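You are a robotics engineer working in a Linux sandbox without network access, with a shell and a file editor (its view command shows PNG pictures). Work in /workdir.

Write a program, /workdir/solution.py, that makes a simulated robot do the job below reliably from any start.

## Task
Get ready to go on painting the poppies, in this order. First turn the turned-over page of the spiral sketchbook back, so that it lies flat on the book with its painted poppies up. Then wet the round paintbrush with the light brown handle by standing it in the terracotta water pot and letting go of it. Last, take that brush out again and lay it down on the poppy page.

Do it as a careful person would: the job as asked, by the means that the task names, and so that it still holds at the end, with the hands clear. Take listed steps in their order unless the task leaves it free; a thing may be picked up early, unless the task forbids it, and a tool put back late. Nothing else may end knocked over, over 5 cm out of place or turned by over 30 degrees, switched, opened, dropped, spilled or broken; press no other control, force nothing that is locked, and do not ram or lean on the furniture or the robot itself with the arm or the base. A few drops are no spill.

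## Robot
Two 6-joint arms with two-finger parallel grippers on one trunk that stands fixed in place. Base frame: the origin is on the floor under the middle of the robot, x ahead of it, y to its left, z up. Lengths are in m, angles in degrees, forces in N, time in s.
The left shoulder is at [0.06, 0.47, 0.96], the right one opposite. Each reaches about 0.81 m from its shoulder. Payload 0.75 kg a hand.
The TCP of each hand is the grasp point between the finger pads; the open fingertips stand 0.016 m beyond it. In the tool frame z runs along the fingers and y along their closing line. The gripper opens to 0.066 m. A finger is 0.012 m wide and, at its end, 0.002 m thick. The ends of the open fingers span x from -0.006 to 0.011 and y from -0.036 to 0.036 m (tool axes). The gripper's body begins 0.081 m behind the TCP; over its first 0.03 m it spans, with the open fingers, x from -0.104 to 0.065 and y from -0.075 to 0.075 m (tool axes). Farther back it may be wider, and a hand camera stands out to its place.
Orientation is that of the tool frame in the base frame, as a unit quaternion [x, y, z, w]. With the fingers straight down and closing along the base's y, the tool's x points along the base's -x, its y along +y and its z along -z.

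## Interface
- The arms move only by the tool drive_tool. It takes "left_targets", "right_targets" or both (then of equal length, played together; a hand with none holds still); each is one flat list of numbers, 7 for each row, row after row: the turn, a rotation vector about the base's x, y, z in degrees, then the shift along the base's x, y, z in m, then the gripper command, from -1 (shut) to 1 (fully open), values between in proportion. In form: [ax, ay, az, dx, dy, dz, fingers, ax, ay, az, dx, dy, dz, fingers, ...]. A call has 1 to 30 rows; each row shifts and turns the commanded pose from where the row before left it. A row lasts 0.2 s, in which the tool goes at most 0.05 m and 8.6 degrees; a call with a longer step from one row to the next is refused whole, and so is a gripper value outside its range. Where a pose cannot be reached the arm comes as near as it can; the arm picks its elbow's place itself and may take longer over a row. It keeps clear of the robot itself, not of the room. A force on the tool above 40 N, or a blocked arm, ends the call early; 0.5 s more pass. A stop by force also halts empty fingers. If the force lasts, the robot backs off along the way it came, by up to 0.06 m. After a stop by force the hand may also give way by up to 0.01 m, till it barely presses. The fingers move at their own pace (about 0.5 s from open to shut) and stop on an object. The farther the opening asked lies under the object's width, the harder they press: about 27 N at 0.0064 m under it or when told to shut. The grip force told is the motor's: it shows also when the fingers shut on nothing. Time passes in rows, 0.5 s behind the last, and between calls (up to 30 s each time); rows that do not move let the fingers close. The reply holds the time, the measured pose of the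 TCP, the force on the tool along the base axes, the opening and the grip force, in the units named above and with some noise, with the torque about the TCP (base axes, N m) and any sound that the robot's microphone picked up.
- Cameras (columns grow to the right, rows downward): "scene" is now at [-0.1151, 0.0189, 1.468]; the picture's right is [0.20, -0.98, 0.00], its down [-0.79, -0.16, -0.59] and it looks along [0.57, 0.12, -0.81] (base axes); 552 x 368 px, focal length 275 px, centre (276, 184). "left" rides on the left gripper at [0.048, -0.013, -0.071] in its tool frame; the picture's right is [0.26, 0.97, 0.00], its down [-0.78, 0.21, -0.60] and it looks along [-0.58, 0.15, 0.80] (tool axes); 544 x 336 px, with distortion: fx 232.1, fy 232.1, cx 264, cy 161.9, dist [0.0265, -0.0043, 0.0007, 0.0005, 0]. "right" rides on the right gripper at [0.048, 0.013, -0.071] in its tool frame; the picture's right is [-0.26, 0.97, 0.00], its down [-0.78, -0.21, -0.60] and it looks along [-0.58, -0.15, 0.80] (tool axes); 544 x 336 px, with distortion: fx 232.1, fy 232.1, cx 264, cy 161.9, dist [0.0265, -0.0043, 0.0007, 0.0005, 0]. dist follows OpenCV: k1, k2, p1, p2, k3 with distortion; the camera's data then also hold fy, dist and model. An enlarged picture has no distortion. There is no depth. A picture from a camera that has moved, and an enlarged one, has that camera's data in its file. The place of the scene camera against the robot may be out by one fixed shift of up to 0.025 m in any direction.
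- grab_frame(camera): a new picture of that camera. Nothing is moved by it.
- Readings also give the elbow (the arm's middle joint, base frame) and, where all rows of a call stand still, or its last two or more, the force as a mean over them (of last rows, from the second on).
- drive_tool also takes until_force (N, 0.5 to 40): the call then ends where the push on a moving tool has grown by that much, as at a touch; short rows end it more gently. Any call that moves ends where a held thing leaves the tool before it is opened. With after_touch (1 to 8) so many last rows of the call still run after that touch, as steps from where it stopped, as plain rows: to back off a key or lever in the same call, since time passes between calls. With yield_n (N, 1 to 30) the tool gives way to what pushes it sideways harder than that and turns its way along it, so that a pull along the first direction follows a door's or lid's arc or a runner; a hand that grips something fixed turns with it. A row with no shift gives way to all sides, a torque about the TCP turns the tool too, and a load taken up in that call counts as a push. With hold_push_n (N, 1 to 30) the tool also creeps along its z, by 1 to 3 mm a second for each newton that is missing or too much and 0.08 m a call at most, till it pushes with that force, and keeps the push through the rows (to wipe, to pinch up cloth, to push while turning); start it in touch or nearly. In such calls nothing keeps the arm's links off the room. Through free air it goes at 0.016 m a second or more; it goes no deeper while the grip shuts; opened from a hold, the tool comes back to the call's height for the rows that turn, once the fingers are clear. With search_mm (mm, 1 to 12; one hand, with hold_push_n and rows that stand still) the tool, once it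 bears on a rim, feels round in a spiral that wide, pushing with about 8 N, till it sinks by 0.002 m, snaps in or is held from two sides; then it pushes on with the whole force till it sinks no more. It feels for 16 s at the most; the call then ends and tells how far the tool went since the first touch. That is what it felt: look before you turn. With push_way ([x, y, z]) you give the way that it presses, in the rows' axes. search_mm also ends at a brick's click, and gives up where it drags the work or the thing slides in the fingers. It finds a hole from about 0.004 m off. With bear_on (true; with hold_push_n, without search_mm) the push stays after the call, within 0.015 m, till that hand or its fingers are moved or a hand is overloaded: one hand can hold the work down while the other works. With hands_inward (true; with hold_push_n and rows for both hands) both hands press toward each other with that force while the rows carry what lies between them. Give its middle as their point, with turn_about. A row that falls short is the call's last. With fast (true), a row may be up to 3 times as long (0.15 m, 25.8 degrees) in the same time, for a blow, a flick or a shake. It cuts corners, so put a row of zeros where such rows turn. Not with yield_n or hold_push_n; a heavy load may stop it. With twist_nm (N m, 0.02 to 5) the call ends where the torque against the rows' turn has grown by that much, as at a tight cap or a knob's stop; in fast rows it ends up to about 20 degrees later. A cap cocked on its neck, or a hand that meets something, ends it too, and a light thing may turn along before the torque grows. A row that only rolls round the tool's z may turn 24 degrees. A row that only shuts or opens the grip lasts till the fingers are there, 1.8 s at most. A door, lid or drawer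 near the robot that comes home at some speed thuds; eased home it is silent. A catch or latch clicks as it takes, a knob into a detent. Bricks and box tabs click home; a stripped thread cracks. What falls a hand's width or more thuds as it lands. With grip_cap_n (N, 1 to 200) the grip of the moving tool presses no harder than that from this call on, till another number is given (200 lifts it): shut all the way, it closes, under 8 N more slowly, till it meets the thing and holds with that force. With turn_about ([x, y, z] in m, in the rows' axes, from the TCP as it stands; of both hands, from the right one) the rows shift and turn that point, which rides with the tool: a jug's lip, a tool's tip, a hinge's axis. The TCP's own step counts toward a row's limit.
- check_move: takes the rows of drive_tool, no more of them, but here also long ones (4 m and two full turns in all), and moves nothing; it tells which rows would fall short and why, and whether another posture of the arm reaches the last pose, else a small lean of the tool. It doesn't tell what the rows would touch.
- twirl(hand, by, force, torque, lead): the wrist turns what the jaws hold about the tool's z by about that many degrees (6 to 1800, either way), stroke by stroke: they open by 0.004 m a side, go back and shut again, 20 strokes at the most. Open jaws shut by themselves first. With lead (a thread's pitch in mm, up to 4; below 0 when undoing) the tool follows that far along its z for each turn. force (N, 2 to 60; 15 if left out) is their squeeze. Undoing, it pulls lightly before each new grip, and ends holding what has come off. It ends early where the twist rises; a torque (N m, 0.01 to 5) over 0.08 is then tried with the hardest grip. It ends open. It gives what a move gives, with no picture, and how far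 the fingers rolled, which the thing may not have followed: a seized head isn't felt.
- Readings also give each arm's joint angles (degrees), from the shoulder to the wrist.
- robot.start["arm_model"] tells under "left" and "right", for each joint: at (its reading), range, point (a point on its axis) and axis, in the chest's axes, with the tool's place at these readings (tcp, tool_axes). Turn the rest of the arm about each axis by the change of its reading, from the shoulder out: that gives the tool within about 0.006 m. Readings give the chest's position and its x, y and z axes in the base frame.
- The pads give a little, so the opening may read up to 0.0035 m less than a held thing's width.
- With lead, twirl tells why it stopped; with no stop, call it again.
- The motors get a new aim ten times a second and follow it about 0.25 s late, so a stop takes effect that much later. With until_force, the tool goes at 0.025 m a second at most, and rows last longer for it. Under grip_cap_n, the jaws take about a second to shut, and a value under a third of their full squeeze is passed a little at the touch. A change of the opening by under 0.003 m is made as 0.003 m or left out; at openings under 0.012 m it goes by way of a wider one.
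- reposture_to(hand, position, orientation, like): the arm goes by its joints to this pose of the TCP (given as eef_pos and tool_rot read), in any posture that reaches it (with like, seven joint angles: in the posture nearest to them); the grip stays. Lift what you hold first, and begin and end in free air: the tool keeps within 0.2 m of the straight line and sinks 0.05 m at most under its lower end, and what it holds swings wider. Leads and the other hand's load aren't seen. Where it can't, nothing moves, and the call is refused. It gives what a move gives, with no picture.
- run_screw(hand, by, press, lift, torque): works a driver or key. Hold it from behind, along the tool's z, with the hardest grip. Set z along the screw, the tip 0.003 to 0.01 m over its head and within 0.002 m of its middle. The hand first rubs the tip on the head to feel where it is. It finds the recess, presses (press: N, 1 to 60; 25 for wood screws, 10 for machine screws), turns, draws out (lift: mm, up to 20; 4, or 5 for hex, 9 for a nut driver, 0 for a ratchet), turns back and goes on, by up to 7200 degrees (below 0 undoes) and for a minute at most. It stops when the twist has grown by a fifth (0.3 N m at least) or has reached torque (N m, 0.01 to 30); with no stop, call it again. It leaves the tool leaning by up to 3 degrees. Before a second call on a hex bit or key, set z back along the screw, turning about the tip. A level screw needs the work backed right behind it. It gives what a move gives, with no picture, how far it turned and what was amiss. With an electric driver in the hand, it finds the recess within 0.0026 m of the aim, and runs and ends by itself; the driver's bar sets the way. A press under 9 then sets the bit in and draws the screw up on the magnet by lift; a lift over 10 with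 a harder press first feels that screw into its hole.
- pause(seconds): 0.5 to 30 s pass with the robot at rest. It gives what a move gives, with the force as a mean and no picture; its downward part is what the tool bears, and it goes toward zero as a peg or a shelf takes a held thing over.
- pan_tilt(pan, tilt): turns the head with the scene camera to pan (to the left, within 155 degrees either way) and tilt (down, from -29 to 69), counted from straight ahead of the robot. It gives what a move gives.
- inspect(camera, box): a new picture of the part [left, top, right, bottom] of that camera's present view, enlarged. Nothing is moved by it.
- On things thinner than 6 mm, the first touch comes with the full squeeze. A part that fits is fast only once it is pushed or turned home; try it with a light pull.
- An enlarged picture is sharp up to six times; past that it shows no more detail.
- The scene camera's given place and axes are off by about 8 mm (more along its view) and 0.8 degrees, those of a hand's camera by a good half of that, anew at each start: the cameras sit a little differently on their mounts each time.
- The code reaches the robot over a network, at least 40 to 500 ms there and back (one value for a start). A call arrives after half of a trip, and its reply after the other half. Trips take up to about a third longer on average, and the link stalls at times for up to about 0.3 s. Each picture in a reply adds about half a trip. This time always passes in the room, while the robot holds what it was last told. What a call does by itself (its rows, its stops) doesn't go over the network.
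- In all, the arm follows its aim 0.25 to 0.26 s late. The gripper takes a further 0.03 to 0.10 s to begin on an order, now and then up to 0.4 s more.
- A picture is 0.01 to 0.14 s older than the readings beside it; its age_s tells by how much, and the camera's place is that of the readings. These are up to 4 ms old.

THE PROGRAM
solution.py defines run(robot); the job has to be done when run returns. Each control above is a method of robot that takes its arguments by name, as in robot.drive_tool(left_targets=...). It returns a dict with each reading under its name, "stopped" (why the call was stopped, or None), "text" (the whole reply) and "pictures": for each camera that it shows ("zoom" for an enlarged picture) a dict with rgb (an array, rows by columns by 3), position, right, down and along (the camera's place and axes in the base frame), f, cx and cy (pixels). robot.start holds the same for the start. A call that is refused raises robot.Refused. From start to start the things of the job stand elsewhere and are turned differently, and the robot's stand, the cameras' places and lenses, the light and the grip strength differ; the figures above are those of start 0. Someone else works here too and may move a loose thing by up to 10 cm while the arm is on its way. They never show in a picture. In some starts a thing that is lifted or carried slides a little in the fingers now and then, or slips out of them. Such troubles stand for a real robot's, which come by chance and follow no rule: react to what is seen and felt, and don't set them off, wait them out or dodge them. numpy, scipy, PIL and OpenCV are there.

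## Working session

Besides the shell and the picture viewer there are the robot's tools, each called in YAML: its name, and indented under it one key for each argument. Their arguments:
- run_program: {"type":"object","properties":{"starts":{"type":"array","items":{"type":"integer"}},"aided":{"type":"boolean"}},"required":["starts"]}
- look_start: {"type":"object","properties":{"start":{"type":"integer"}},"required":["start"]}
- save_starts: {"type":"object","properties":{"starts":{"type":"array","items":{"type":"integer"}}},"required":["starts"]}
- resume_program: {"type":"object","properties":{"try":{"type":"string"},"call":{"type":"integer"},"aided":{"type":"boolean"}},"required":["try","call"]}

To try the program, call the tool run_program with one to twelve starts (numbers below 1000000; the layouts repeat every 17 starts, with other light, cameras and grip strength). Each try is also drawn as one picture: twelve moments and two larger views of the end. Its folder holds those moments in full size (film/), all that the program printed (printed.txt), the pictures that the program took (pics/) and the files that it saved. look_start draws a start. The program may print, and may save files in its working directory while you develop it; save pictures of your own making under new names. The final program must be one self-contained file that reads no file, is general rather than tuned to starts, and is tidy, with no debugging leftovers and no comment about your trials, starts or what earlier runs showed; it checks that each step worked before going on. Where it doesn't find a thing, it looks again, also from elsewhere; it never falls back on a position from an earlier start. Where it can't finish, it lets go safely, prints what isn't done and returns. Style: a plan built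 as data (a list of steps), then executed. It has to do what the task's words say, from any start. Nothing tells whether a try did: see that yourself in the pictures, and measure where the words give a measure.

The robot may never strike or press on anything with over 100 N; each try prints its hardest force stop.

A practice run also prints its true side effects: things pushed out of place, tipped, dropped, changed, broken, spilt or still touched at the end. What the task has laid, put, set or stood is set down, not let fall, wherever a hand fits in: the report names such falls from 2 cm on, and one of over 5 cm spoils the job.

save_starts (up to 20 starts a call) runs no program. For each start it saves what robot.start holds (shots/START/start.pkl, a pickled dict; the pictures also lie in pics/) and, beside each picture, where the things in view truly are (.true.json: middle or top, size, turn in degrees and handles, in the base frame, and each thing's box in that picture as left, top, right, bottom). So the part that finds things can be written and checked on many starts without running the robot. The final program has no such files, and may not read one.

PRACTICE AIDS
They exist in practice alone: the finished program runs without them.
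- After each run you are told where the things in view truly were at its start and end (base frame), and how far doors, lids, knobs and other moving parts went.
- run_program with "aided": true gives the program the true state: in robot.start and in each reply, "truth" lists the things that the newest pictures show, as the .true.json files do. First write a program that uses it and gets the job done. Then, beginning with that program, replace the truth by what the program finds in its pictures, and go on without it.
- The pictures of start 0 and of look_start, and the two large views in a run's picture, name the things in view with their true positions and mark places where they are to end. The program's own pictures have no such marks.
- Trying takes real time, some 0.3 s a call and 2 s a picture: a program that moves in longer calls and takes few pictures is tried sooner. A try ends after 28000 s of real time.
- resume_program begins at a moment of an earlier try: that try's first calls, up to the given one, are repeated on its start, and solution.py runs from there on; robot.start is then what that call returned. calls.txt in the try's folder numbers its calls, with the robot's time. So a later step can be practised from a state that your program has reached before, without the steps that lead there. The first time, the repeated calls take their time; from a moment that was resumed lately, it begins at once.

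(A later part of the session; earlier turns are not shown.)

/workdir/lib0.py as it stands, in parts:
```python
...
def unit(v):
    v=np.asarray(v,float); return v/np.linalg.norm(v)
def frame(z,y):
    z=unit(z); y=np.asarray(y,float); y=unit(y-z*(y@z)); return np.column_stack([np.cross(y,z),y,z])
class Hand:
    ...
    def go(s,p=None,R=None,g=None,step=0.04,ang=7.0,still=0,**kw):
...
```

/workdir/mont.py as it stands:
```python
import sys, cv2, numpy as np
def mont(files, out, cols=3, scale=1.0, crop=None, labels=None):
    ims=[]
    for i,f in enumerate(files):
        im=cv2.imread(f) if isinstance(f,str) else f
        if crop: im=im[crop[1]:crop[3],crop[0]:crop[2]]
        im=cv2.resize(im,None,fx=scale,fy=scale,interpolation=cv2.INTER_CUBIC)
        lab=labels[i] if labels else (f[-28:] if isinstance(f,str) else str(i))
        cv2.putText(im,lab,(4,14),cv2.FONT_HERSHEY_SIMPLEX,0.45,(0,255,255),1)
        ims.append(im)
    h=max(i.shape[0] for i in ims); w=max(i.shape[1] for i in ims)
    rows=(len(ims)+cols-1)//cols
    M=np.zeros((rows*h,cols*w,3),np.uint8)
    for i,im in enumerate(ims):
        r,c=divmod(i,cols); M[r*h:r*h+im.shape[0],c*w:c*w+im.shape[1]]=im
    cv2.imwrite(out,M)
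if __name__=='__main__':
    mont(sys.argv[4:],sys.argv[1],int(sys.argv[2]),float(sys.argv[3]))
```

View /workdir/runs/002_start0/film.png

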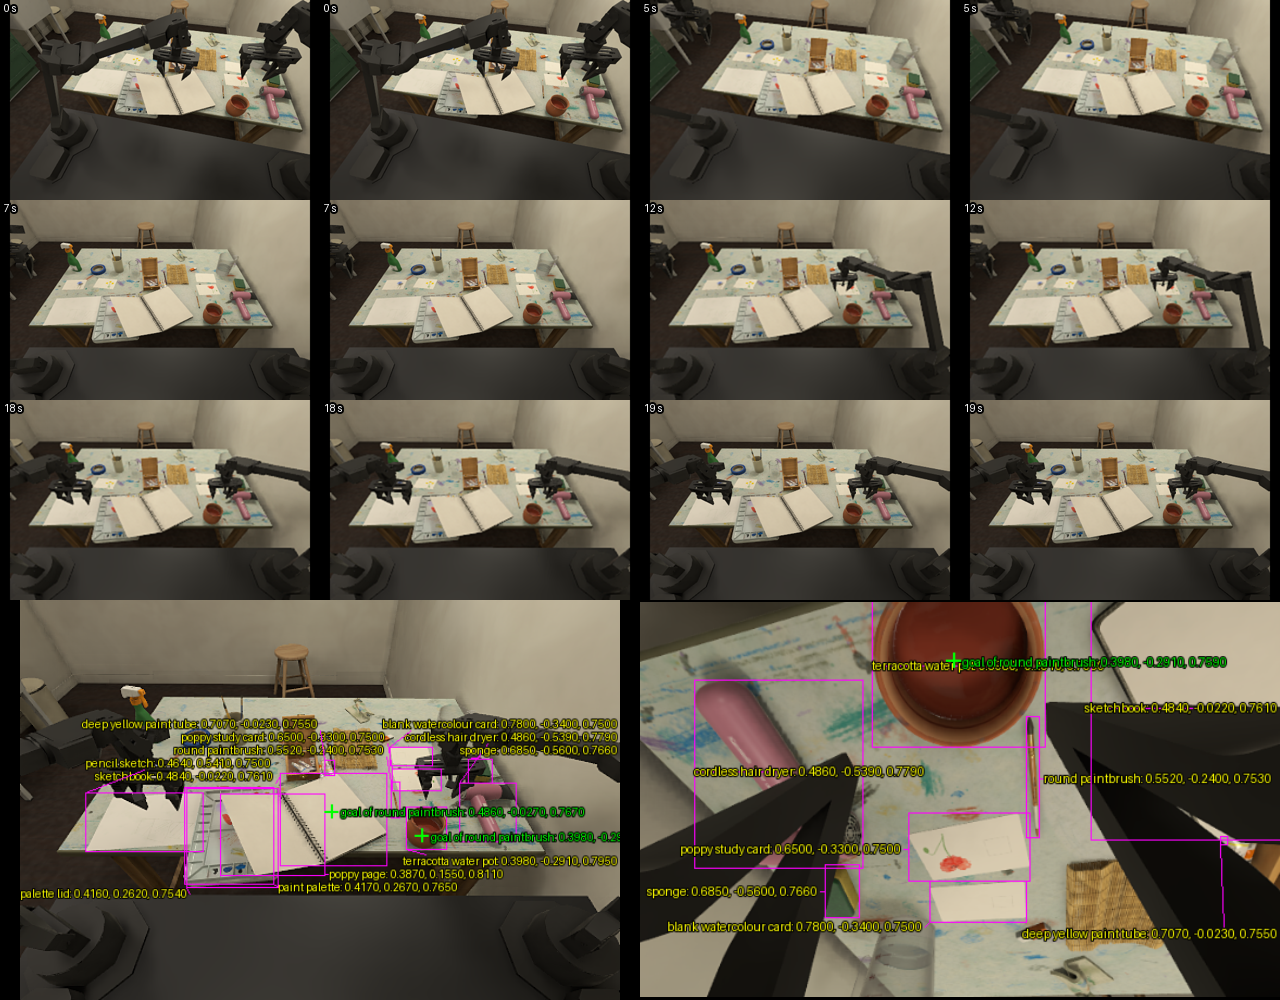

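```bash
cd /workdir; P=runs/002_start0/pics; python3 mont.py view/a.png 2 1.5 $P/006_zoom.png $P/007_zoom.png $P/008_zoom.png $P/021_left.png;  python3 mont.py view/b.png 2 1.5 $P/010_right.png $P/013_right.png $P/014_zoom.png $P/016_right.png
```

```text
(no output)
```

View /workdir/view/a.png

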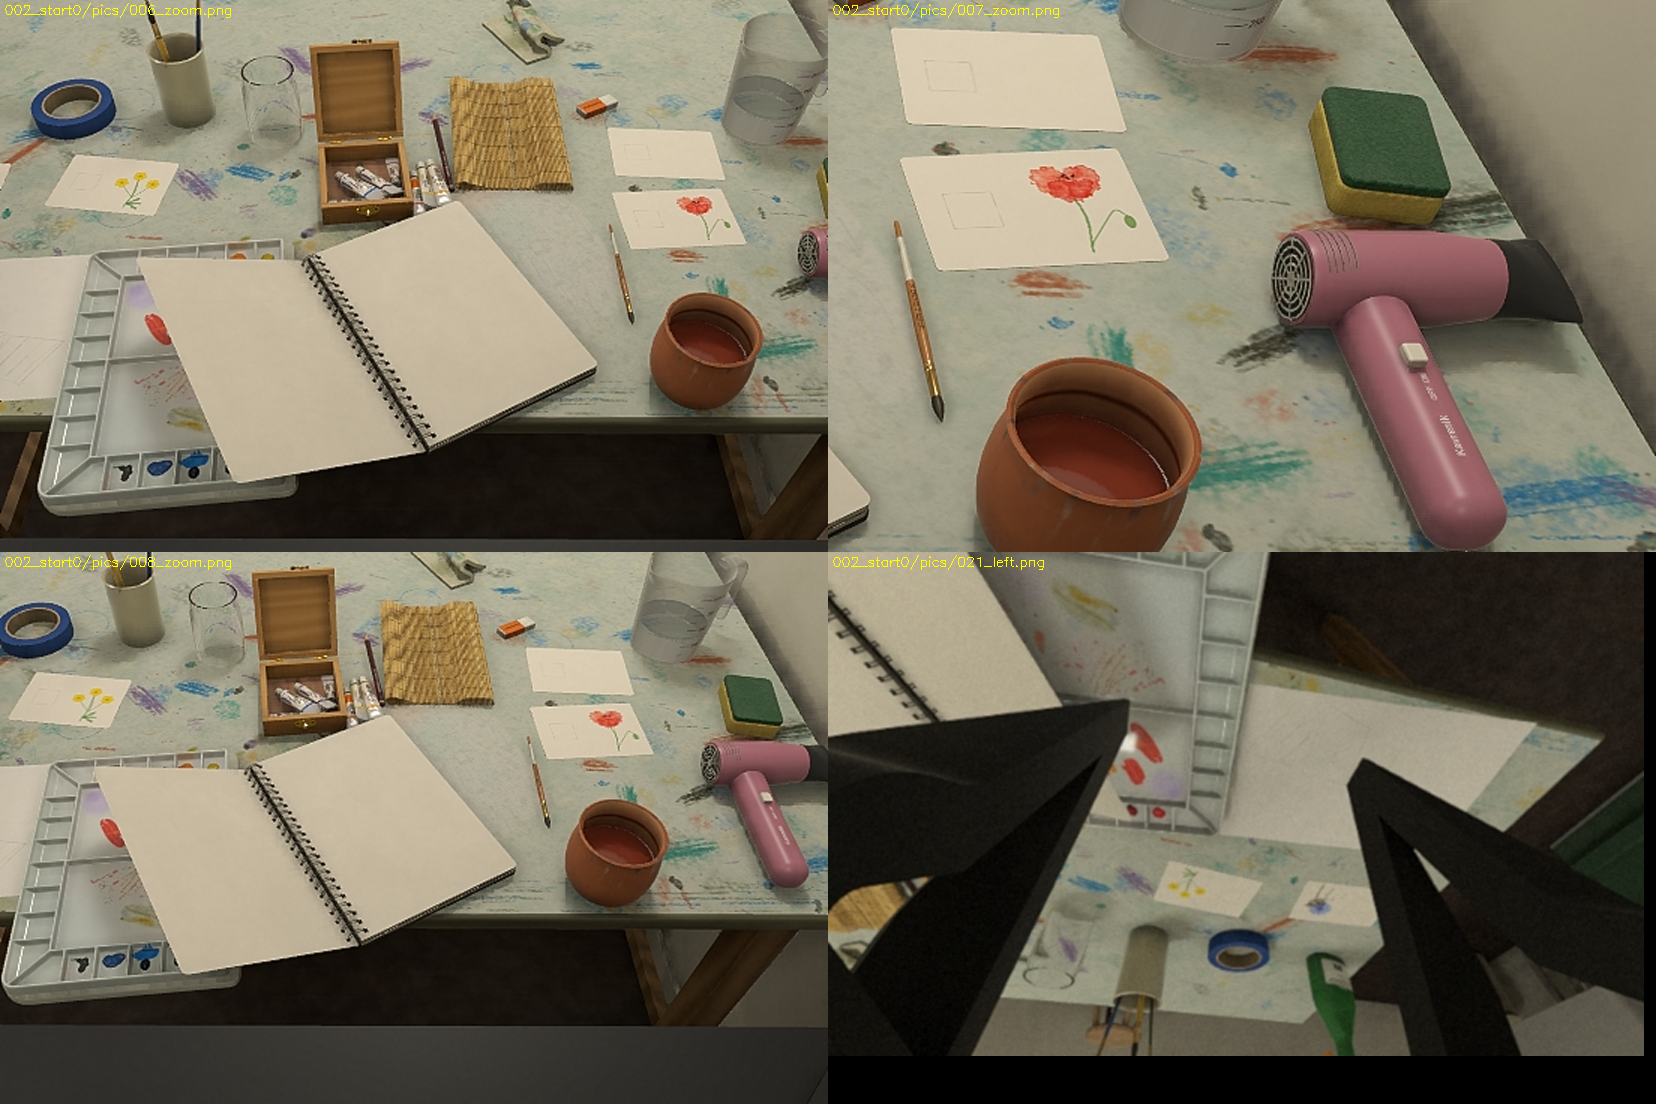

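View /workdir/view/b.png

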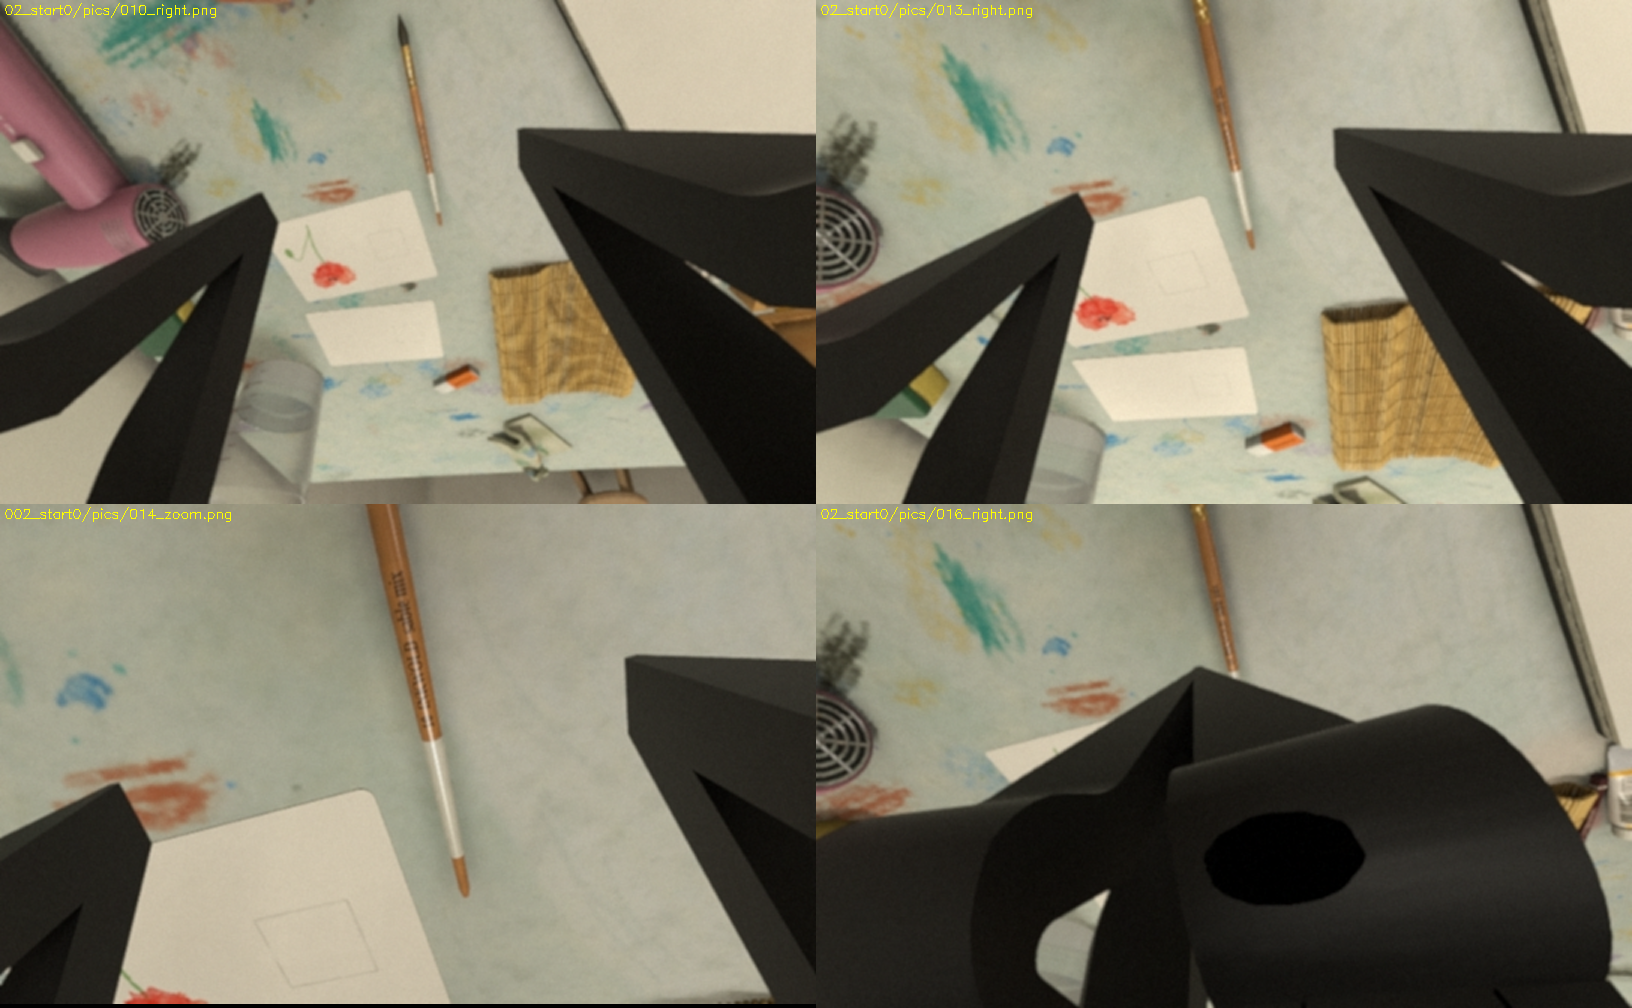

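```bash
cd /workdir; cat >> lib0.py <<'E'
def thing(r,n):
    for t in r.get('truth',[]):
        if t['name']==n: return t
E
cat lib0.py > solution.py; cat >> solution.py <<'E'

def run(robot):
    L=Hand(robot,'left'); R=Hand(robot,'right')
    D=frame([0,0,-1],[0,1,0])
    pg=thing(robot.start,'poppy page'); piv=np.array(pg['pivot']); ax=-unit(pg['axis']); u=np.array([ax[1],-ax[0],0]); Z=np.array([0,0,1.])
    def rad(a): a=np.radians(a); return np.cos(a)*u+np.sin(a)*Z
    def tool(a):
        z=-rad(a); y=np.cross(z,-ax); return frame(z,y)
    def pt(a,r): return piv-0.09*ax+r*rad(a)
    def now():
        r=robot.grab_frame(camera='scene'); print('   page',thing(r,'poppy page')['now'])
    R.go([0.30,-0.30,1.10],D)
    robot.pan_tilt(pan=0,tilt=48)
    L.go([0.28,0.30,1.07],D)
    print(tool(140))
    L.go(pt(150,0.28),tool(140),still=1)
    print(L.last['left_joint angles'])
    robot.grab_frame(camera='left')
    robot.inspect(camera='scene',box=[100,130,284,252])
    L.go(pt(151,0.195),tool(140),step=0.02,still=1); now()
    robot.grab_frame(camera='left')
    for a in (145,135,125): L.go(pt(a,0.195),tool(135),step=0.02)
    now()
    for a in (130,135,): L.go(pt(a,0.195),tool(135),step=0.02)
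    now()
    robot.pause(seconds=2); now()
    for a in (125,115,105,95): L.go(pt(a,0.195),tool(125),step=0.02)
    now(); robot.grab_frame(camera='left')
    for a in (85,75): L.go(pt(a,0.195),tool(115),step=0.02); now()
    robot.inspect(camera='scene',box=[170,100,354,222])
    robot.grab_frame(camera='left')
    r=L.go(pt(75,0.195)+[0,0,0.08],tool(115),step=0.02); print(r['text']); now()
    r=robot.pause(seconds=2); print(r['text']); now()
E
```

```text
(no output)
```

run_program:
  starts: [0]
  aided: true

```text
start 0: the program ran to its end; ended at 30 s after 34 calls; force stops 0; side effects: none; picture: runs/003_start0/film.png
truly, at the start (base frame, m): poppy page middle [0.387, 0.155, 0.811], turned to 152.0 degrees (shut 0.0, open 160.0); round paintbrush middle [0.552, -0.24, 0.753], turned -90.0 degrees; terracotta water pot middle [0.398, -0.291, 0.795], turned -100.0 degrees; sketchbook middle [0.484, -0.022, 0.761], turned -61.0 degrees; palette lid middle [0.416, 0.262, 0.754], turned -84.0 degrees; paint palette middle [0.417, 0.267, 0.765], turned -84.0 degrees
truly, at the end (base frame, m): poppy page middle [0.489, -0.033, 0.765], turned to -0.0 degrees (shut 0.0, open 160.0); round paintbrush middle [0.552, -0.24, 0.753], turned -90.0 degrees; terracotta water pot middle [0.398, -0.291, 0.795], turned -100.0 degrees; sketchbook middle [0.484, -0.022, 0.761], turned -61.0 degrees; palette lid middle [0.416, 0.262, 0.754], turned -84.0 degrees; paint palette middle [0.417, 0.267, 0.765], turned -84.0 degrees; orange paint tube middle [0.687, 0.005, 0.754], turned -82.0 degrees; dryer switch middle [0.486, -0.498, 0.795], slid to -0.0 (shut 0.0, open 0.012); mauve paint tube middle [0.698, 0.055, 0.767], turned -51.0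 degrees; tube cap middle [0.704, 0.033, 0.76], turned 97.0 degrees; lemon yellow paint tube middle [0.702, -0.006, 0.757], turned -80.0 degrees; wooden paint box middle [0.699, 0.074, 0.765], turned -84.0 degrees; deep yellow paint tube middle [0.707, -0.023, 0.755], turned -75.0 degrees; tube cap middle [0.723, 0.011, 0.756], turned -82.0 degrees; crimson paint tube middle [0.731, 0.037, 0.759], turned 97.0 degrees; cordless hair dryer middle [0.486, -0.539, 0.779], turned -90.0 degrees
truly, parts that move: poppy page turns from 0 (shut) to 160 (open) degrees: 152 at the start, -0 to 152 on the way, -0 at the end; dryer switch slides from 0 (shut) to 12 (open) mm: -0 at the start, -0 to -0 on the way, -0 at the end
5.0
left cmd [0.3034 0.1211 0.9207] err [-16.5  27.8 -26.1] [-7.5 -3.9  0.6] F [0.2, 1.9, -2.0] w 0.0659 stop None t 19.0
left cmd [0.3175 0.0953 0.9377] err [-13.6  29.1 -16. ] [-8.7 -4.8  1.2] F [-7.6, 10.4, 1.9] w 0.0659 stop None t 20.0
left cmd [0.3328 0.0672 0.9494] err [-13.9  28.7 -17.2] [-8.5 -4.9  0.8] F [-9.1, 10.1, -0.2] w 0.0659 stop None t 21.1
left cmd [0.3489 0.0378 0.9553] err [-14.   28.7 -18.5] [-8.3 -4.9  0.8] F [-8.1, 11.4, -0.7] w 0.0659 stop None t 22.1
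   page 110.2
left cmd [0.3651 0.008  0.9553] err [-14.6  27.8 -18.3] [-8.4 -5.1  0.4] F [-7.8, 13.2, -2.7] w 0.0659 stop None t 23.6
   page 99.1
left cmd [ 0.3812 -0.0214  0.9494] err [-14.4  27.7 -19.5] [-8.2 -4.9  0.2] F [-9.2, 15.8, -1.6] w 0.0659 stop None t 24.8
   page 83.4
left cmd [ 0.3812 -0.0214  1.0294] err [-13.7  23.6 -42.7] [-6.4 -3.7  0.1] F [-1.4, 1.3, -8.2] w 0.0659 stop None t 27.1
clock: 27.1
left_eef_pos: [0.3675, 0.0022, 0.9867]
left_tool_rot: [-0.238, 0.93, -0.27, 0.071]
left_ft_force: [-1.4, 1.3, -8.2]
left_moment: [-0.27, -0.11, 0.02]
left_width: 0.0659
left_grip_force: 0.0
left_joint angles: [55.6, 20.4, 0.0, 82.2, 4.1, 45.2, 82.1]
left_elbow: [0.1499, 0.3381, 1.221]
right_eef_pos: [0.3017, -0.3014, 1.0986]
right_tool_rot: [0.0, 1.0, 0.0, -0.004]
right_ft_force: [4.1, 3.0, 0.4]
right_moment: [-0.06, 0.01, -0.03]
right_width: 0.0659
right_grip_force: 0.1
right_joint angles: [34.7, -11.6, 0.0, 95.4, 0.4, 96.7, 34.6]
right_elbow: [0.0579, -0.4712, 1.2661]
left joints allow a turn about the tool's z of: [250.0, -90.0]
chest position: [-0.0, 0.0002, 0.9599]
chest axes: [[1.0, 0.0, 0.0], [0.0, 1.0, 0.0], [0.0, 0.0, 1.0]]
head pan, tilt: [0.1, 47.9]
heard: thud
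   page -0.0
clock: 29.9
left_eef_pos: [0.3681, 0.002, 0.989]
left_tool_rot: [-0.237, 0.93, -0.272, 0.071]
left_ft_force: [0.5, -0.9, -8.1]
left_mean force: [-0.53, 0.74, -8.58]
left_moment: [-0.31, -0.14, 0.0]
left_width: 0.0659
left_grip_force: 0.1
left_joint angles: [55.6, 20.3, 0.0, 81.9, 4.1, 45.4, 82.2]
left_elbow: [0.1499, 0.3381, 1.221]
right_eef_pos: [0.3016, -0.3014, 1.0988]
right_tool_rot: [0.0, 1.0, 0.0, -0.004]
right_ft_force: [4.2, 2.9, 0.6]
right_mean force: [3.78, 2.71, 0.86]
right_moment: [-0.04, 0.01, -0.02]
right_width: 0.0659
right_grip_force: 0.0
right_joint angles: [34.7, -11.6, 0.0, 95.4, 0.4, 96.7, 34.6]
right_elbow: [0.0579, -0.4712, 1.2661]
chest position: [-0.0, 0.0002, 0.9599]
chest axes: [[1.0, 0.0, 0.0], [0.0, 1.0, 0.0], [0.0, 0.0, 1.0]]
head pan, tilt: [0.1, 47.9]
   page -0.0
```

```bash
cd /workdir/runs/003_start0; head -24 printed.txt | cut -c1-250; ls pics/*.png; cd /workdir; python3 mont.py view/a.png 3 1.0 $(ls runs/003_start0/pics/*.png | grep -v 000_ | head -12)
```

```text
right cmd [ 0.3 -0.3  1.1] err [ 2.7  0.7 -1.3] [-0.2  0.7  0.1] F [9.4, 7.2, 7.6] w 0.0659 stop None t 1.2
left cmd [0.28 0.3  1.07] err [ 2.5 -5.3  4.5] [ 0.2  0.5 -0.2] F [9.5, -7.7, 6.5] w 0.0659 stop None t 4.3
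[[-8.77895573e-01 -3.07800216e-01  3.66822014e-01]
 [-4.78852131e-01  5.64300397e-01 -6.72507025e-01]
 [-2.77555756e-17 -7.66044443e-01 -6.42787610e-01]]
left cmd [0.2409 0.2358 0.901 ] err [ 0.3  0.3 11.2] [-0.9 -1.   0.6] F [1.1, -2.9, 3.6] w 0.0659 stop None t 7.2
[43.5, -22.0, 0.0, 160.1, 121.4, 15.4, -43.7]
left cmd [0.2753 0.1726 0.8555] err [-2.5  8.   5.1] [-0.1 -0.2  0.7] F [-5.9, 9.5, 6.5] w 0.0659 stop None t 9.5
   page 152.0
left cmd [0.2805 0.1631 0.8728] err [-4.5  8.1 -4.9] [0.8 0.5 0.8] F [1.5, 4.5, -9.7] w 0.0659 stop None t 10.9
left cmd [0.291  0.144  0.8989] err [-3.6  7.5 -8.2] [0.8 0.6 0.8] F [1.6, 2.5, -4.8] w 0.0659 stop None t 12.1
left cmd [0.3034 0.1211 0.9207] err [-2.9  6.2 -3.1] [-0.1  0.3  1.3] F [-5.6, 4.7, -0.5] w 0.0659 stop None t 13.1
   page 135.1
left cmd [0.297  0.1329 0.9104] err [-2.5  0.7 -1.8] [ 0.4 -0.2  0.1] F [9.3, -11.9, -3.6] w 0.0659 stop None t 14.2
left cmd [0.291  0.144  0.8989] err [-1.4  2.1 -1.5] [ 0.9 -0.5 -0.1] F [7.9, -11.7, -3.7] w 0.0659 stop None t 15.1
   page 144.8
   page 145.0
left cmd [0.3034 0.1211 0.9207] err [-16.5  27.8 -26.1] [-7.5 -3.9  0.6] F [0.2, 1.9, -2.0] w 0.0659 stop None t 19.0
left cmd [0.3175 0.0953 0.9377] err [-13.6  29.1 -16. ] [-8.7 -4.8  1.2] F [-7.6, 10.4, 1.9] w 0.0659 stop None t 20.0
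left cmd [0.3328 0.0672 0.9494] err [-13.9  28.7 -17.2] [-8.5 -4.9  0.8] F [-9.1, 10.1, -0.2] w 0.0659 stop None t 21.1
left cmd [0.3489 0.0378 0.9553] err [-14.   28.7 -18.5] [-8.3 -4.9  0.8] F [-8.1, 11.4, -0.7] w 0.0659 stop None t 22.1
   page 110.2
left cmd [0.3651 0.008  0.9553] err [-14.6  27.8 -18.3] [-8.4 -5.1  0.4] F [-7.8, 13.2, -2.7] w 0.0659 stop None t 23.6
   page 99.1
pics/000_left.png
pics/000_right.png
pics/000_scene.png
pics/006_left.png
pics/007_zoom.png
pics/009_scene.png
pics/010_left.png
pics/014_scene.png
pics/017_scene.png
pics/019_scene.png
pics/024_scene.png
pics/025_left.png
pics/027_scene.png
pics/029_scene.png
pics/030_zoom.png
pics/031_left.png
pics/033_scene.png
pics/035_scene.png
```

View /workdir/view/a.png

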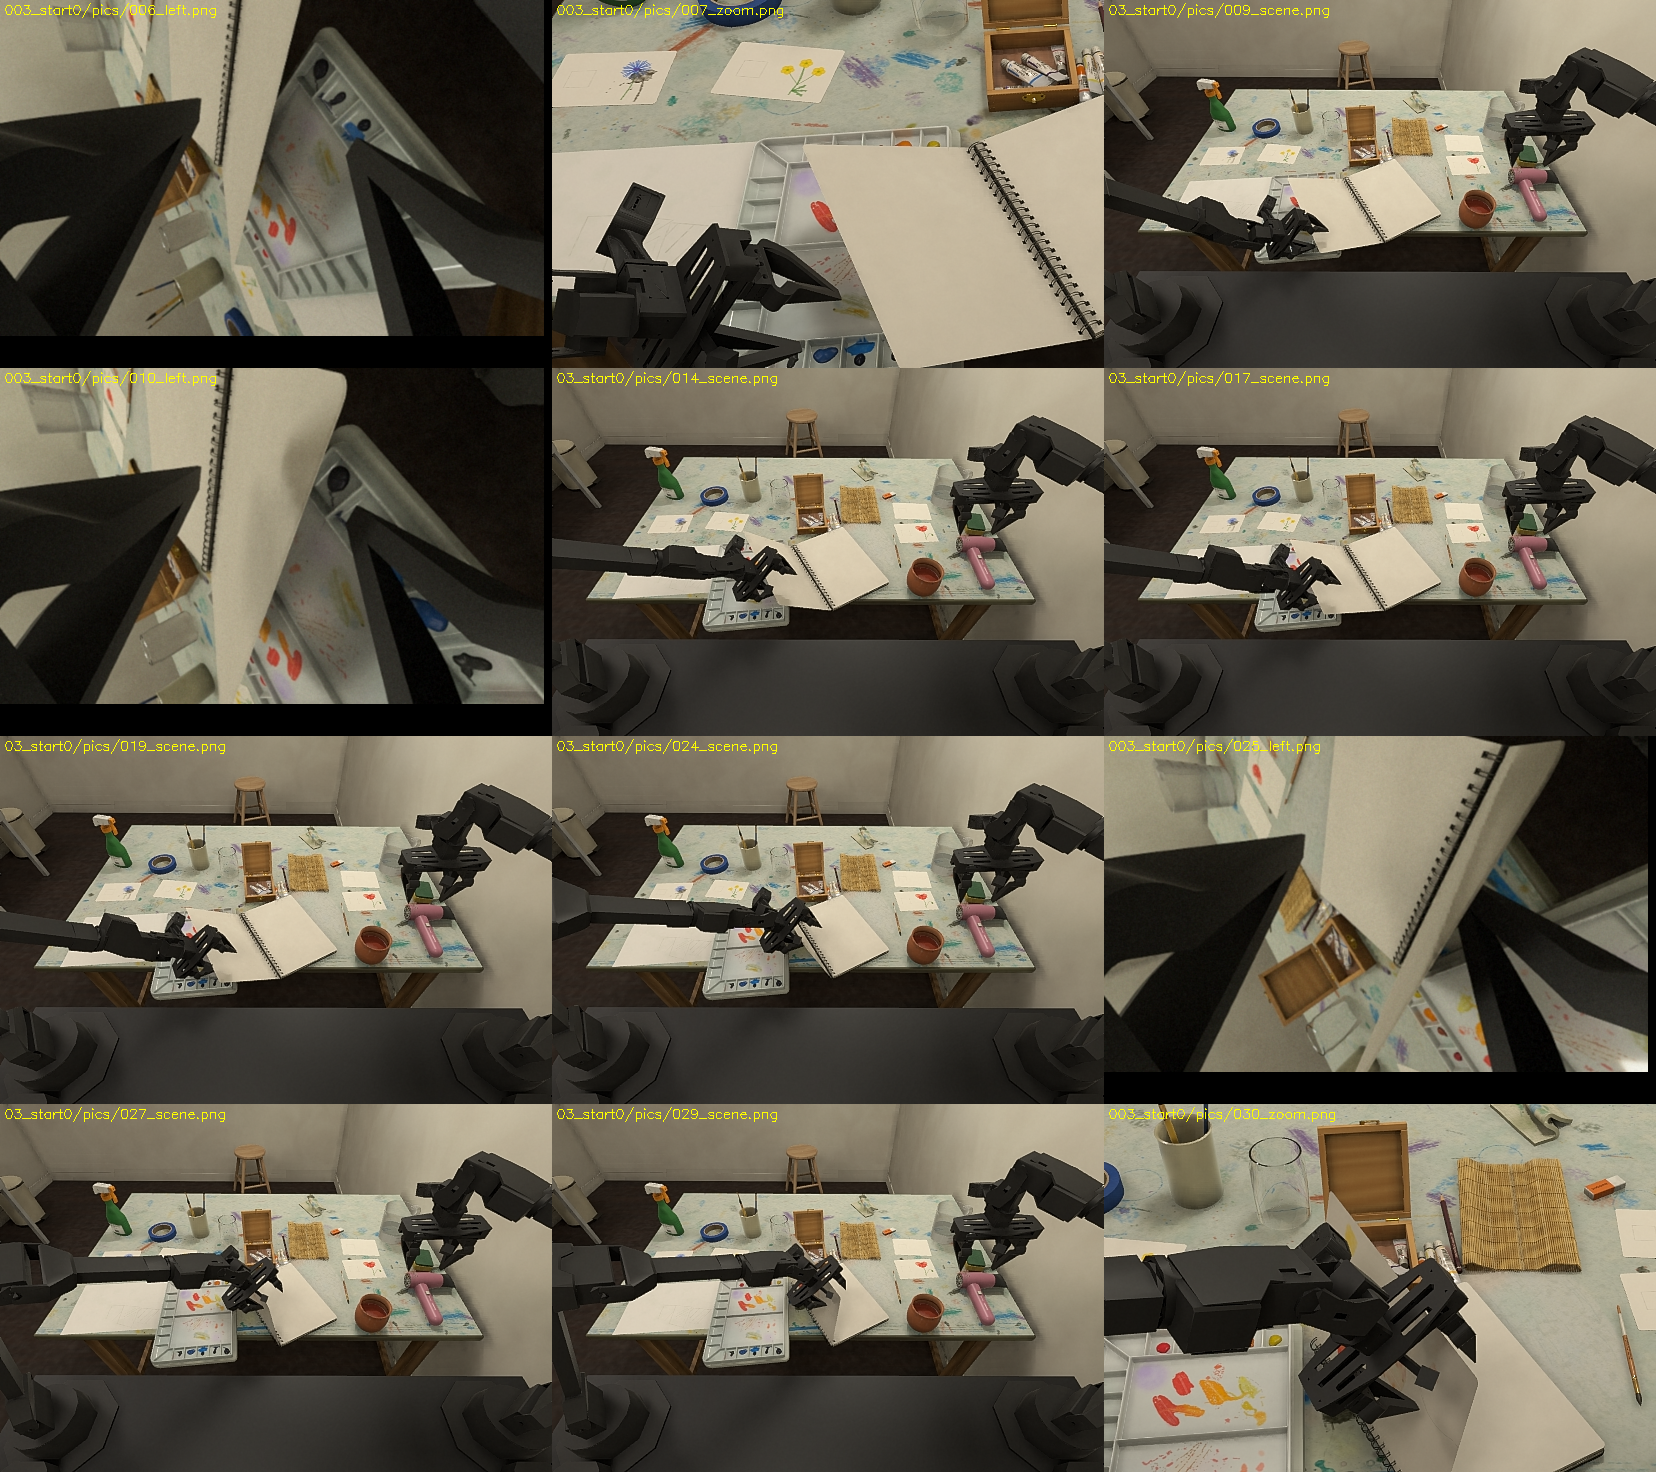

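```bash
cd /workdir; cat > kin.py <<'E'
import numpy as np
from scipy.spatial.transform import Rotation as Rot
UP=np.array([0,0,1.])
def unit(v):
    v=np.asarray(v,float); return v/np.linalg.norm(v)
def turn(axis,deg): return Rot.from_rotvec(unit(axis)*deg,degrees=True).as_matrix()
def frame(z,y):
    z=unit(z); y=np.asarray(y,float); y=unit(y-z*(y@z)); return np.column_stack([np.cross(y,z),y,z])
def heading(deg): return np.array([np.cos(np.radians(deg)),np.sin(np.radians(deg)),0])
def signed(a,b,axis):
    a=a-axis*(a@axis); b=b-axis*(b@axis)
    return np.degrees(np.arctan2(np.cross(a,b)@axis,a@b))
def wrap(a): return (a+180)%360-180
class Kin:
    def __init__(s,start,side):
        m=start['arm_model'][side]; k=[0,1,3,4,5,6]; s.k=k
        C=np.array(start['chest axes']).T; o=np.array(start['chest position'])
        s.at=np.array(m['at'])[k]; s.range=np.array(m['range'])[k]
        s.pt=np.array(m['point'])[k]@C.T+o; s.ax=np.array([unit(a) for a in np.array(m['axis'])[k]@C.T])
        s.tcp=C@m['tcp']+o; s.R=Rot.from_matrix(C@np.array(m['tool_axes']).T).as_matrix()
        s.hand=np.linalg.norm(s.tcp-s.pt[4]); s.l1=np.linalg.norm(s.pt[2]-s.pt[1]); s.l2=np.linalg.norm(s.pt[4]-s.pt[2])
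    def fk(s,q,full=False):
        R=np.eye(3); t=np.zeros(3); P=[];A=[]
        for a,p,d in zip(s.ax,s.pt,np.asarray(q)-s.at):
            P.append(R@p+t); A.append(R@a)
            Q=turn(a,d); t=t+R@(p-Q@p); R=R@Q
        if full: return R@s.tcp+t,R@s.R,np.array(P),np.array(A)
        return R@s.tcp+t,R@s.R
    def ik(s,p,R):
        w=p-s.hand*R[:,2]-s.pt[1]; w0=s.pt[4]-s.pt[1]; d=np.linalg.norm(w)
        if d>s.l1+s.l2-1e-4: return None
        d1=signed(w0,w,s.ax[0]); Q1=turn(s.ax[0],d1)
        inner=lambda r: np.degrees(np.arccos(np.clip((s.l1**2+s.l2**2-r*r)/(2*s.l1*s.l2),-1,1)))
        bend=np.sign(signed(s.pt[2]-s.pt[1],s.pt[4]-s.pt[2],s.ax[2]))
        d3=bend*(inner(np.linalg.norm(w0))-inner(d)); Q3=turn(s.ax[2],d3)
        d2=signed(s.pt[2]-s.pt[1]+Q3@(s.pt[4]-s.pt[2]),Q1.T@w,s.ax[1])
        W=(Q1@turn(s.ax[1],d2)@Q3).T@R@s.R.T
        a4,a5,a6=s.ax[3:]; v=W@a6
        b0=signed(a4,a6,a5); d5=np.sign(b0)*np.degrees(np.arccos(np.clip(v@a4,-1,1)))-b0
        Q5=turn(a5,d5); d4=signed(Q5@a6,v,a4)
        d6=signed(a5,(turn(a4,d4)@Q5).T@W@a5,a6)
        return wrap(s.at+[d1,d2,d3,d4,d5,d6])
E
python3 -c "
from kin import *
import pickle
np.set_printoptions(precision=4,suppress=True,linewidth=150)
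st=pickle.load(open('shots/0/start.pkl','rb'))
K=Kin(st,'right'); print(K.hand,K.l1,K.l2,K.fk(K.at))
p,R=K.fk([34.7,-11.6,95.4,0.4,96.7,34.6]); print(p,Rot.from_matrix(R).as_quat(),K.ik(p,R))
KL=Kin(st,'left');p,R=KL.fk([55.6,20.4,82.2,4.1,45.2,82.1]); print(p,Rot.from_matrix(R).as_quat(),KL.ik(p,R))
ax=unit([.88,.48,0]);u=np.array([ax[1],-ax[0],0])
for piv in ([.436,.066,.761],[.436,.016,.761],[.536,.066,.761],[.536,.016,.761]):
  print(piv)
  for th in (152,120,90,60,30,3):
    e=np.cos(np.radians(th))*u+np.sin(np.radians(th))*UP
    p=np.array(piv)-0.125*ax+0.14*e
    z=np.cos(np.radians(45))*ax-np.sin(np.radians(45))*UP
    R=turn(z,np.clip((90-th)*0.8,-50,50))@frame(z,-u)
    print('  ',th,p,K.ik(p,R))
# camera place in the tool frame over starts
for s in range(17):
  st=pickle.load(open(f'shots/{s}/start.pkl','rb')); c=st['pictures']['right']; R=Rot.from_quat(st['right_tool_rot']).as_matrix()
  print(s,R.T@(c['position']-st['right_eef_pos']),R.T@c['along'],R.T@c['right'],c['f'],c['cx'],c['cy'],c.get('dist'),c['rgb'].shape,st['pictures']['scene']['rgb'].shape, st['pictures']['scene'].get('dist'))
"
```

```text
0.19970923864458548 0.30580810976820083 0.30001313304587185 (array([ 0.2855, -0.2086,  1.1208]), array([[-1.    , -0.0033, -0.007 ],
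       [-0.0033,  1.    , -0.0059],
       [ 0.0071, -0.0058, -1.    ]]))
[ 0.3014 -0.301   1.0984] [-0.0009  1.      0.0004 -0.0052] [ 34.7054 -11.6175  95.4171   0.4     96.7003  34.6054]
[0.3678 0.0027 0.9862] [-0.2372  0.9306 -0.2696  0.071 ] [55.6202 20.4031 82.1919  4.0845 45.2036 82.1283]
[0.436, 0.066, 0.761]
   152 [0.2671 0.1147 0.8267] [ 80.8589  47.9979  71.6526 -54.3571  43.4804  38.1233]
   120 [0.2927 0.0676 0.8822] [ 76.9564  35.0686  84.4295 -53.9297  40.804   60.5616]
   90 [0.3263 0.0061 0.901 ] [ 70.7806  25.1078  98.0349 -57.1554  34.3767  84.5806]
   60 [ 0.3598 -0.0553  0.8822] [ 63.1147  20.6989 110.0879 -68.7855  25.4118 116.6321]
   30 [ 0.3843 -0.1003  0.831 ] [ 56.4221  24.3099 117.7245 -99.9534  19.5289 168.9614]
   3 [ 0.3932 -0.1166  0.7683] [  53.7639   33.7882  118.8839 -129.1077   22.734  -160.2813]
[0.436, 0.016, 0.761]
   152 [0.2671 0.0647 0.8267] [ 79.8998  39.7521  88.1943 -62.5754  38.4447  48.2769]
   120 [0.2927 0.0176 0.8822] [ 75.466   27.2915  98.5563 -60.5937  36.3059  68.0428]
   90 [ 0.3263 -0.0439  0.901 ] [ 68.3347  17.9524 110.0405 -63.7005  30.2472  90.6343]
   60 [ 0.3598 -0.1053  0.8822] [ 59.3582  14.4878 120.4622 -78.773   21.5962 124.7274]
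   30 [ 0.3843 -0.1503  0.831 ] [  51.494    19.565   127.0039 -119.2777   18.3293 -174.8566]
   3 [ 0.3932 -0.1666  0.7683] [  48.3825   30.5143  127.6713 -146.0844   25.308  -147.0725]
[0.536, 0.066, 0.761]
   152 [0.3671 0.1147 0.8267] [ 70.4854  53.0336  61.5374 -48.032   39.4296  23.4009]
   120 [0.3927 0.0676 0.8822] [ 66.0322  40.8155  73.7078 -46.2777  36.48    44.4439]
   90 [0.4263 0.0061 0.901 ] [ 59.3087  32.0453  85.8438 -46.5879  29.7756  65.2769]
   60 [ 0.4598 -0.0553  0.8822] [ 51.5032  28.7514  95.9432 -52.434   20.2707  91.2367]
   30 [ 0.4843 -0.1003  0.831 ] [ 45.1388  32.3511 101.8633 -80.2367  11.7408 139.8392]
   3 [ 0.4932 -0.1166  0.7683] [  42.7157   40.5585  102.4165 -125.2526   12.136  -174.1036]
[0.536, 0.016, 0.761]
   152 [0.3671 0.0647 0.8267] [ 68.5774  44.1     79.4756 -57.452   32.6247  33.87  ]
   120 [0.3927 0.0176 0.8822] [ 63.5498  32.8337  88.5385 -53.224   30.3709  51.3578]
   90 [ 0.4263 -0.0439  0.901 ] [ 55.927   25.1306  97.9956 -52.4163  24.155   69.8816]
   60 [ 0.4598 -0.1053  0.8822] [ 47.0988  23.0633 106.0067 -60.4348  14.9107  96.8473]
   30 [ 0.4843 -0.1503  0.831 ] [  39.9772   27.9559  110.5501 -109.9361    8.4877  166.1847]
   3 [ 0.4932 -0.1666  0.7683] [  37.2939   37.1144  110.5948 -153.4899   13.7536 -149.7316]
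0 [ 0.0486  0.0122 -0.0708] [-0.576  -0.1515  0.8034] [-0.2552  0.9669 -0.0007] 232.1 264.0 161.9 [ 0.0265 -0.0043  0.0007  0.0005  0.    ] (336, 544, 3) (368, 552, 3) None
1 [ 0.0474  0.0123 -0.0708] [-0.5776 -0.1528  0.8019] [-0.2552  0.9669  0.0004] 232.1 264.0 161.9 [ 0.0265 -0.0043  0.0007  0.0005  0.    ] (336, 544, 3) (368, 552, 3) None
2 [ 0.048   0.0118 -0.0709] [-0.577  -0.1548  0.802 ] [-0.2582  0.966   0.0009] 232.1 264.0 161.9 [ 0.0265 -0.0043  0.0007  0.0005  0.    ] (336, 544, 3) (368, 552, 3) None
3 [ 0.0486  0.0126 -0.0712] [-0.5751 -0.1558  0.8031] [-0.2588  0.9659  0.0021] 232.1 264.0 161.9 [ 0.0265 -0.0043  0.0007  0.0005  0.    ] (336, 544, 3) (368, 552, 3) None
4 [ 0.0485  0.012  -0.0708] [-0.5768 -0.1533  0.8024] [-0.2575  0.9662 -0.0005] 232.1 264.0 161.9 [ 0.0265 -0.0043  0.0007  0.0005  0.    ] (336, 544, 3) (368, 552, 3) None
5 [ 0.0486  0.0123 -0.0708] [-0.5772 -0.1524  0.8023] [-0.2563  0.9666 -0.0008] 232.1 264.0 161.9 [ 0.0265 -0.0043  0.0007  0.0005  0.    ] (336, 544, 3) (368, 552, 3) None
6 [ 0.0475  0.0138 -0.0707] [-0.5766 -0.1528  0.8026] [-0.256   0.9667  0.0002] 232.1 264.0 161.9 [ 0.0265 -0.0043  0.0007  0.0005  0.    ] (336, 544, 3) (368, 552, 3) None
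7 [ 0.0476  0.0133 -0.0708] [-0.5762 -0.1519  0.8031] [-0.2571  0.9664 -0.0016] 232.1 264.0 161.9 [ 0.0265 -0.0043  0.0007  0.0005  0.    ] (336, 544, 3) (368, 552, 3) None
8 [ 0.0472  0.0127 -0.0707] [-0.577  -0.1517  0.8025] [-0.2547  0.9671 -0.0004] 232.1 264.0 161.9 [ 0.0265 -0.0043  0.0007  0.0005  0.    ] (336, 544, 3) (368, 552, 3) None
9 [ 0.0489  0.0136 -0.0707] [-0.578  -0.1516  0.8018] [-0.2563  0.9665 -0.002 ] 232.1 264.0 161.9 [ 0.0265 -0.0043  0.0007  0.0005  0.    ] (336, 544, 3) (368, 552, 3) None
10 [ 0.049   0.0129 -0.0707] [-0.5755 -0.1533  0.8033] [-0.2567  0.9664  0.0004] 232.1 264.0 161.9 [ 0.0265 -0.0043  0.0007  0.0005  0.    ] (336, 544, 3) (368, 552, 3) None
11 [ 0.0478  0.0132 -0.0707] [-0.5783 -0.1518  0.8016] [-0.2559  0.9666 -0.0016] 232.1 264.0 161.9 [ 0.0265 -0.0043  0.0007  0.0005  0.    ] (336, 544, 3) (368, 552, 3) None
12 [ 0.049   0.013  -0.0709] [-0.5773 -0.152   0.8022] [-0.2552  0.9668 -0.0006] 232.1 264.0 161.9 [ 0.0265 -0.0043  0.0007  0.0005  0.    ] (336, 544, 3) (368, 552, 3) None
13 [ 0.0476  0.0134 -0.0708] [-0.5765 -0.154   0.8024] [-0.2586  0.9659 -0.0004] 232.1 264.0 161.9 [ 0.0265 -0.0043  0.0007  0.0005  0.    ] (336, 544, 3) (368, 552, 3) None
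14 [ 0.0495  0.0132 -0.0705] [-0.5748 -0.1543  0.8036] [-0.2563  0.9666  0.0024] 232.1 264.0 161.9 [ 0.0265 -0.0043  0.0007  0.0005  0.    ] (336, 544, 3) (368, 552, 3) None
15 [ 0.0481  0.0136 -0.0708] [-0.5761 -0.155   0.8025] [-0.2579  0.9662  0.0014] 232.1 264.0 161.9 [ 0.0265 -0.0043  0.0007  0.0005  0.    ] (336, 544, 3) (368, 552, 3) None
16 [ 0.048   0.0132 -0.0705] [-0.5772 -0.1535  0.802 ] [-0.257   0.9664  0.0002] 232.1 264.0 161.9 [ 0.0265 -0.0043  0.0007  0.0005  0.    ] (336, 544, 3) (368, 552, 3) None
```

```bash
cd /workdir; cat kin.py > solution.py; sed -n '/^class Hand/,$p' lib0.py >> solution.py; cat >> solution.py <<'E'
import pickle
def run(robot):
    L=Hand(robot,'left'); R=Hand(robot,'right'); K=Kin(robot.start,'right')
    D=frame([0,0,-1],[0,1,0]); log=[]
    pg=thing(robot.start,'poppy page'); piv=np.array(pg['pivot']); sh=piv-[.436,.066,.761]
    L.go([0.30,0.50,1.15],D); R.go([0.25,-0.55,1.15],D)
    robot.pan_tilt(pan=-8,tilt=45)
    r=robot.grab_frame(camera='scene'); log.append(('scene',r['pictures']['scene'],r['truth']))
    f=r['pictures']['scene']['f']; w=f*0.62; h=w*368/552
    for cx in (-1,0,1):
        for cy in (-0.5,0.5):
            u,v=276+cx*w*0.96,172+cy*h*0.96
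            r=robot.inspect(camera='scene',box=[int(u-w/2),int(v-h/2),int(u+w/2),int(v+h/2)]); log.append(('tile',r['pictures']['zoom'],r['truth']))
    def tool(yaw,pitch): return turn(UP,yaw)@turn([0,1,0],-pitch)@D
    def view(p,Rm):
        p=np.array(p)+sh
        q=K.ik(p,Rm)
        if q is None: print('unreachable',p); return
        R.go(p,Rm,still=1); print('   q',np.round(q),R.last['right_joint angles'])
        r=robot.grab_frame(camera='right'); log.append(('hand',r['pictures']['right'],{k:v for k,v in R.last.items() if k.startswith('right_')}))
    view([.42,-.40,1.0],tool(0,0))
    view([.42,-.22,1.0],tool(0,0))
    view([.55,-.35,0.97],tool(0,15))
    view([.50,-.22,0.90],tool(0,0))
    view([.55,-.21,0.86],tool(0,15))
    view([.50,-.20,0.88],tool(-80,0))
    view([.50,-.20,0.88],tool(-160,-20))
    view([.50,-.20,0.95],tool(-80,0))
    view([.50,-.33,0.95],tool(10,35))
    view([.50,-.33,0.98],tool(10,55))
    view([.42,-.15,0.90],tool(29,35))
    view([.42,-.15,0.90],turn(tool(29,35)[:,2],40)@tool(29,35))
    view([.33,0.0,0.97],tool(40,35))
    view([.27,0.10,0.95],turn(tool(40,40)[:,2],-45)@tool(40,40))
    view([.42,-.22,1.0],tool(0,0))
    pickle.dump(dict(start=robot.start,log=log),open('log.pkl','wb'))
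E
```

```text
(no output)
```

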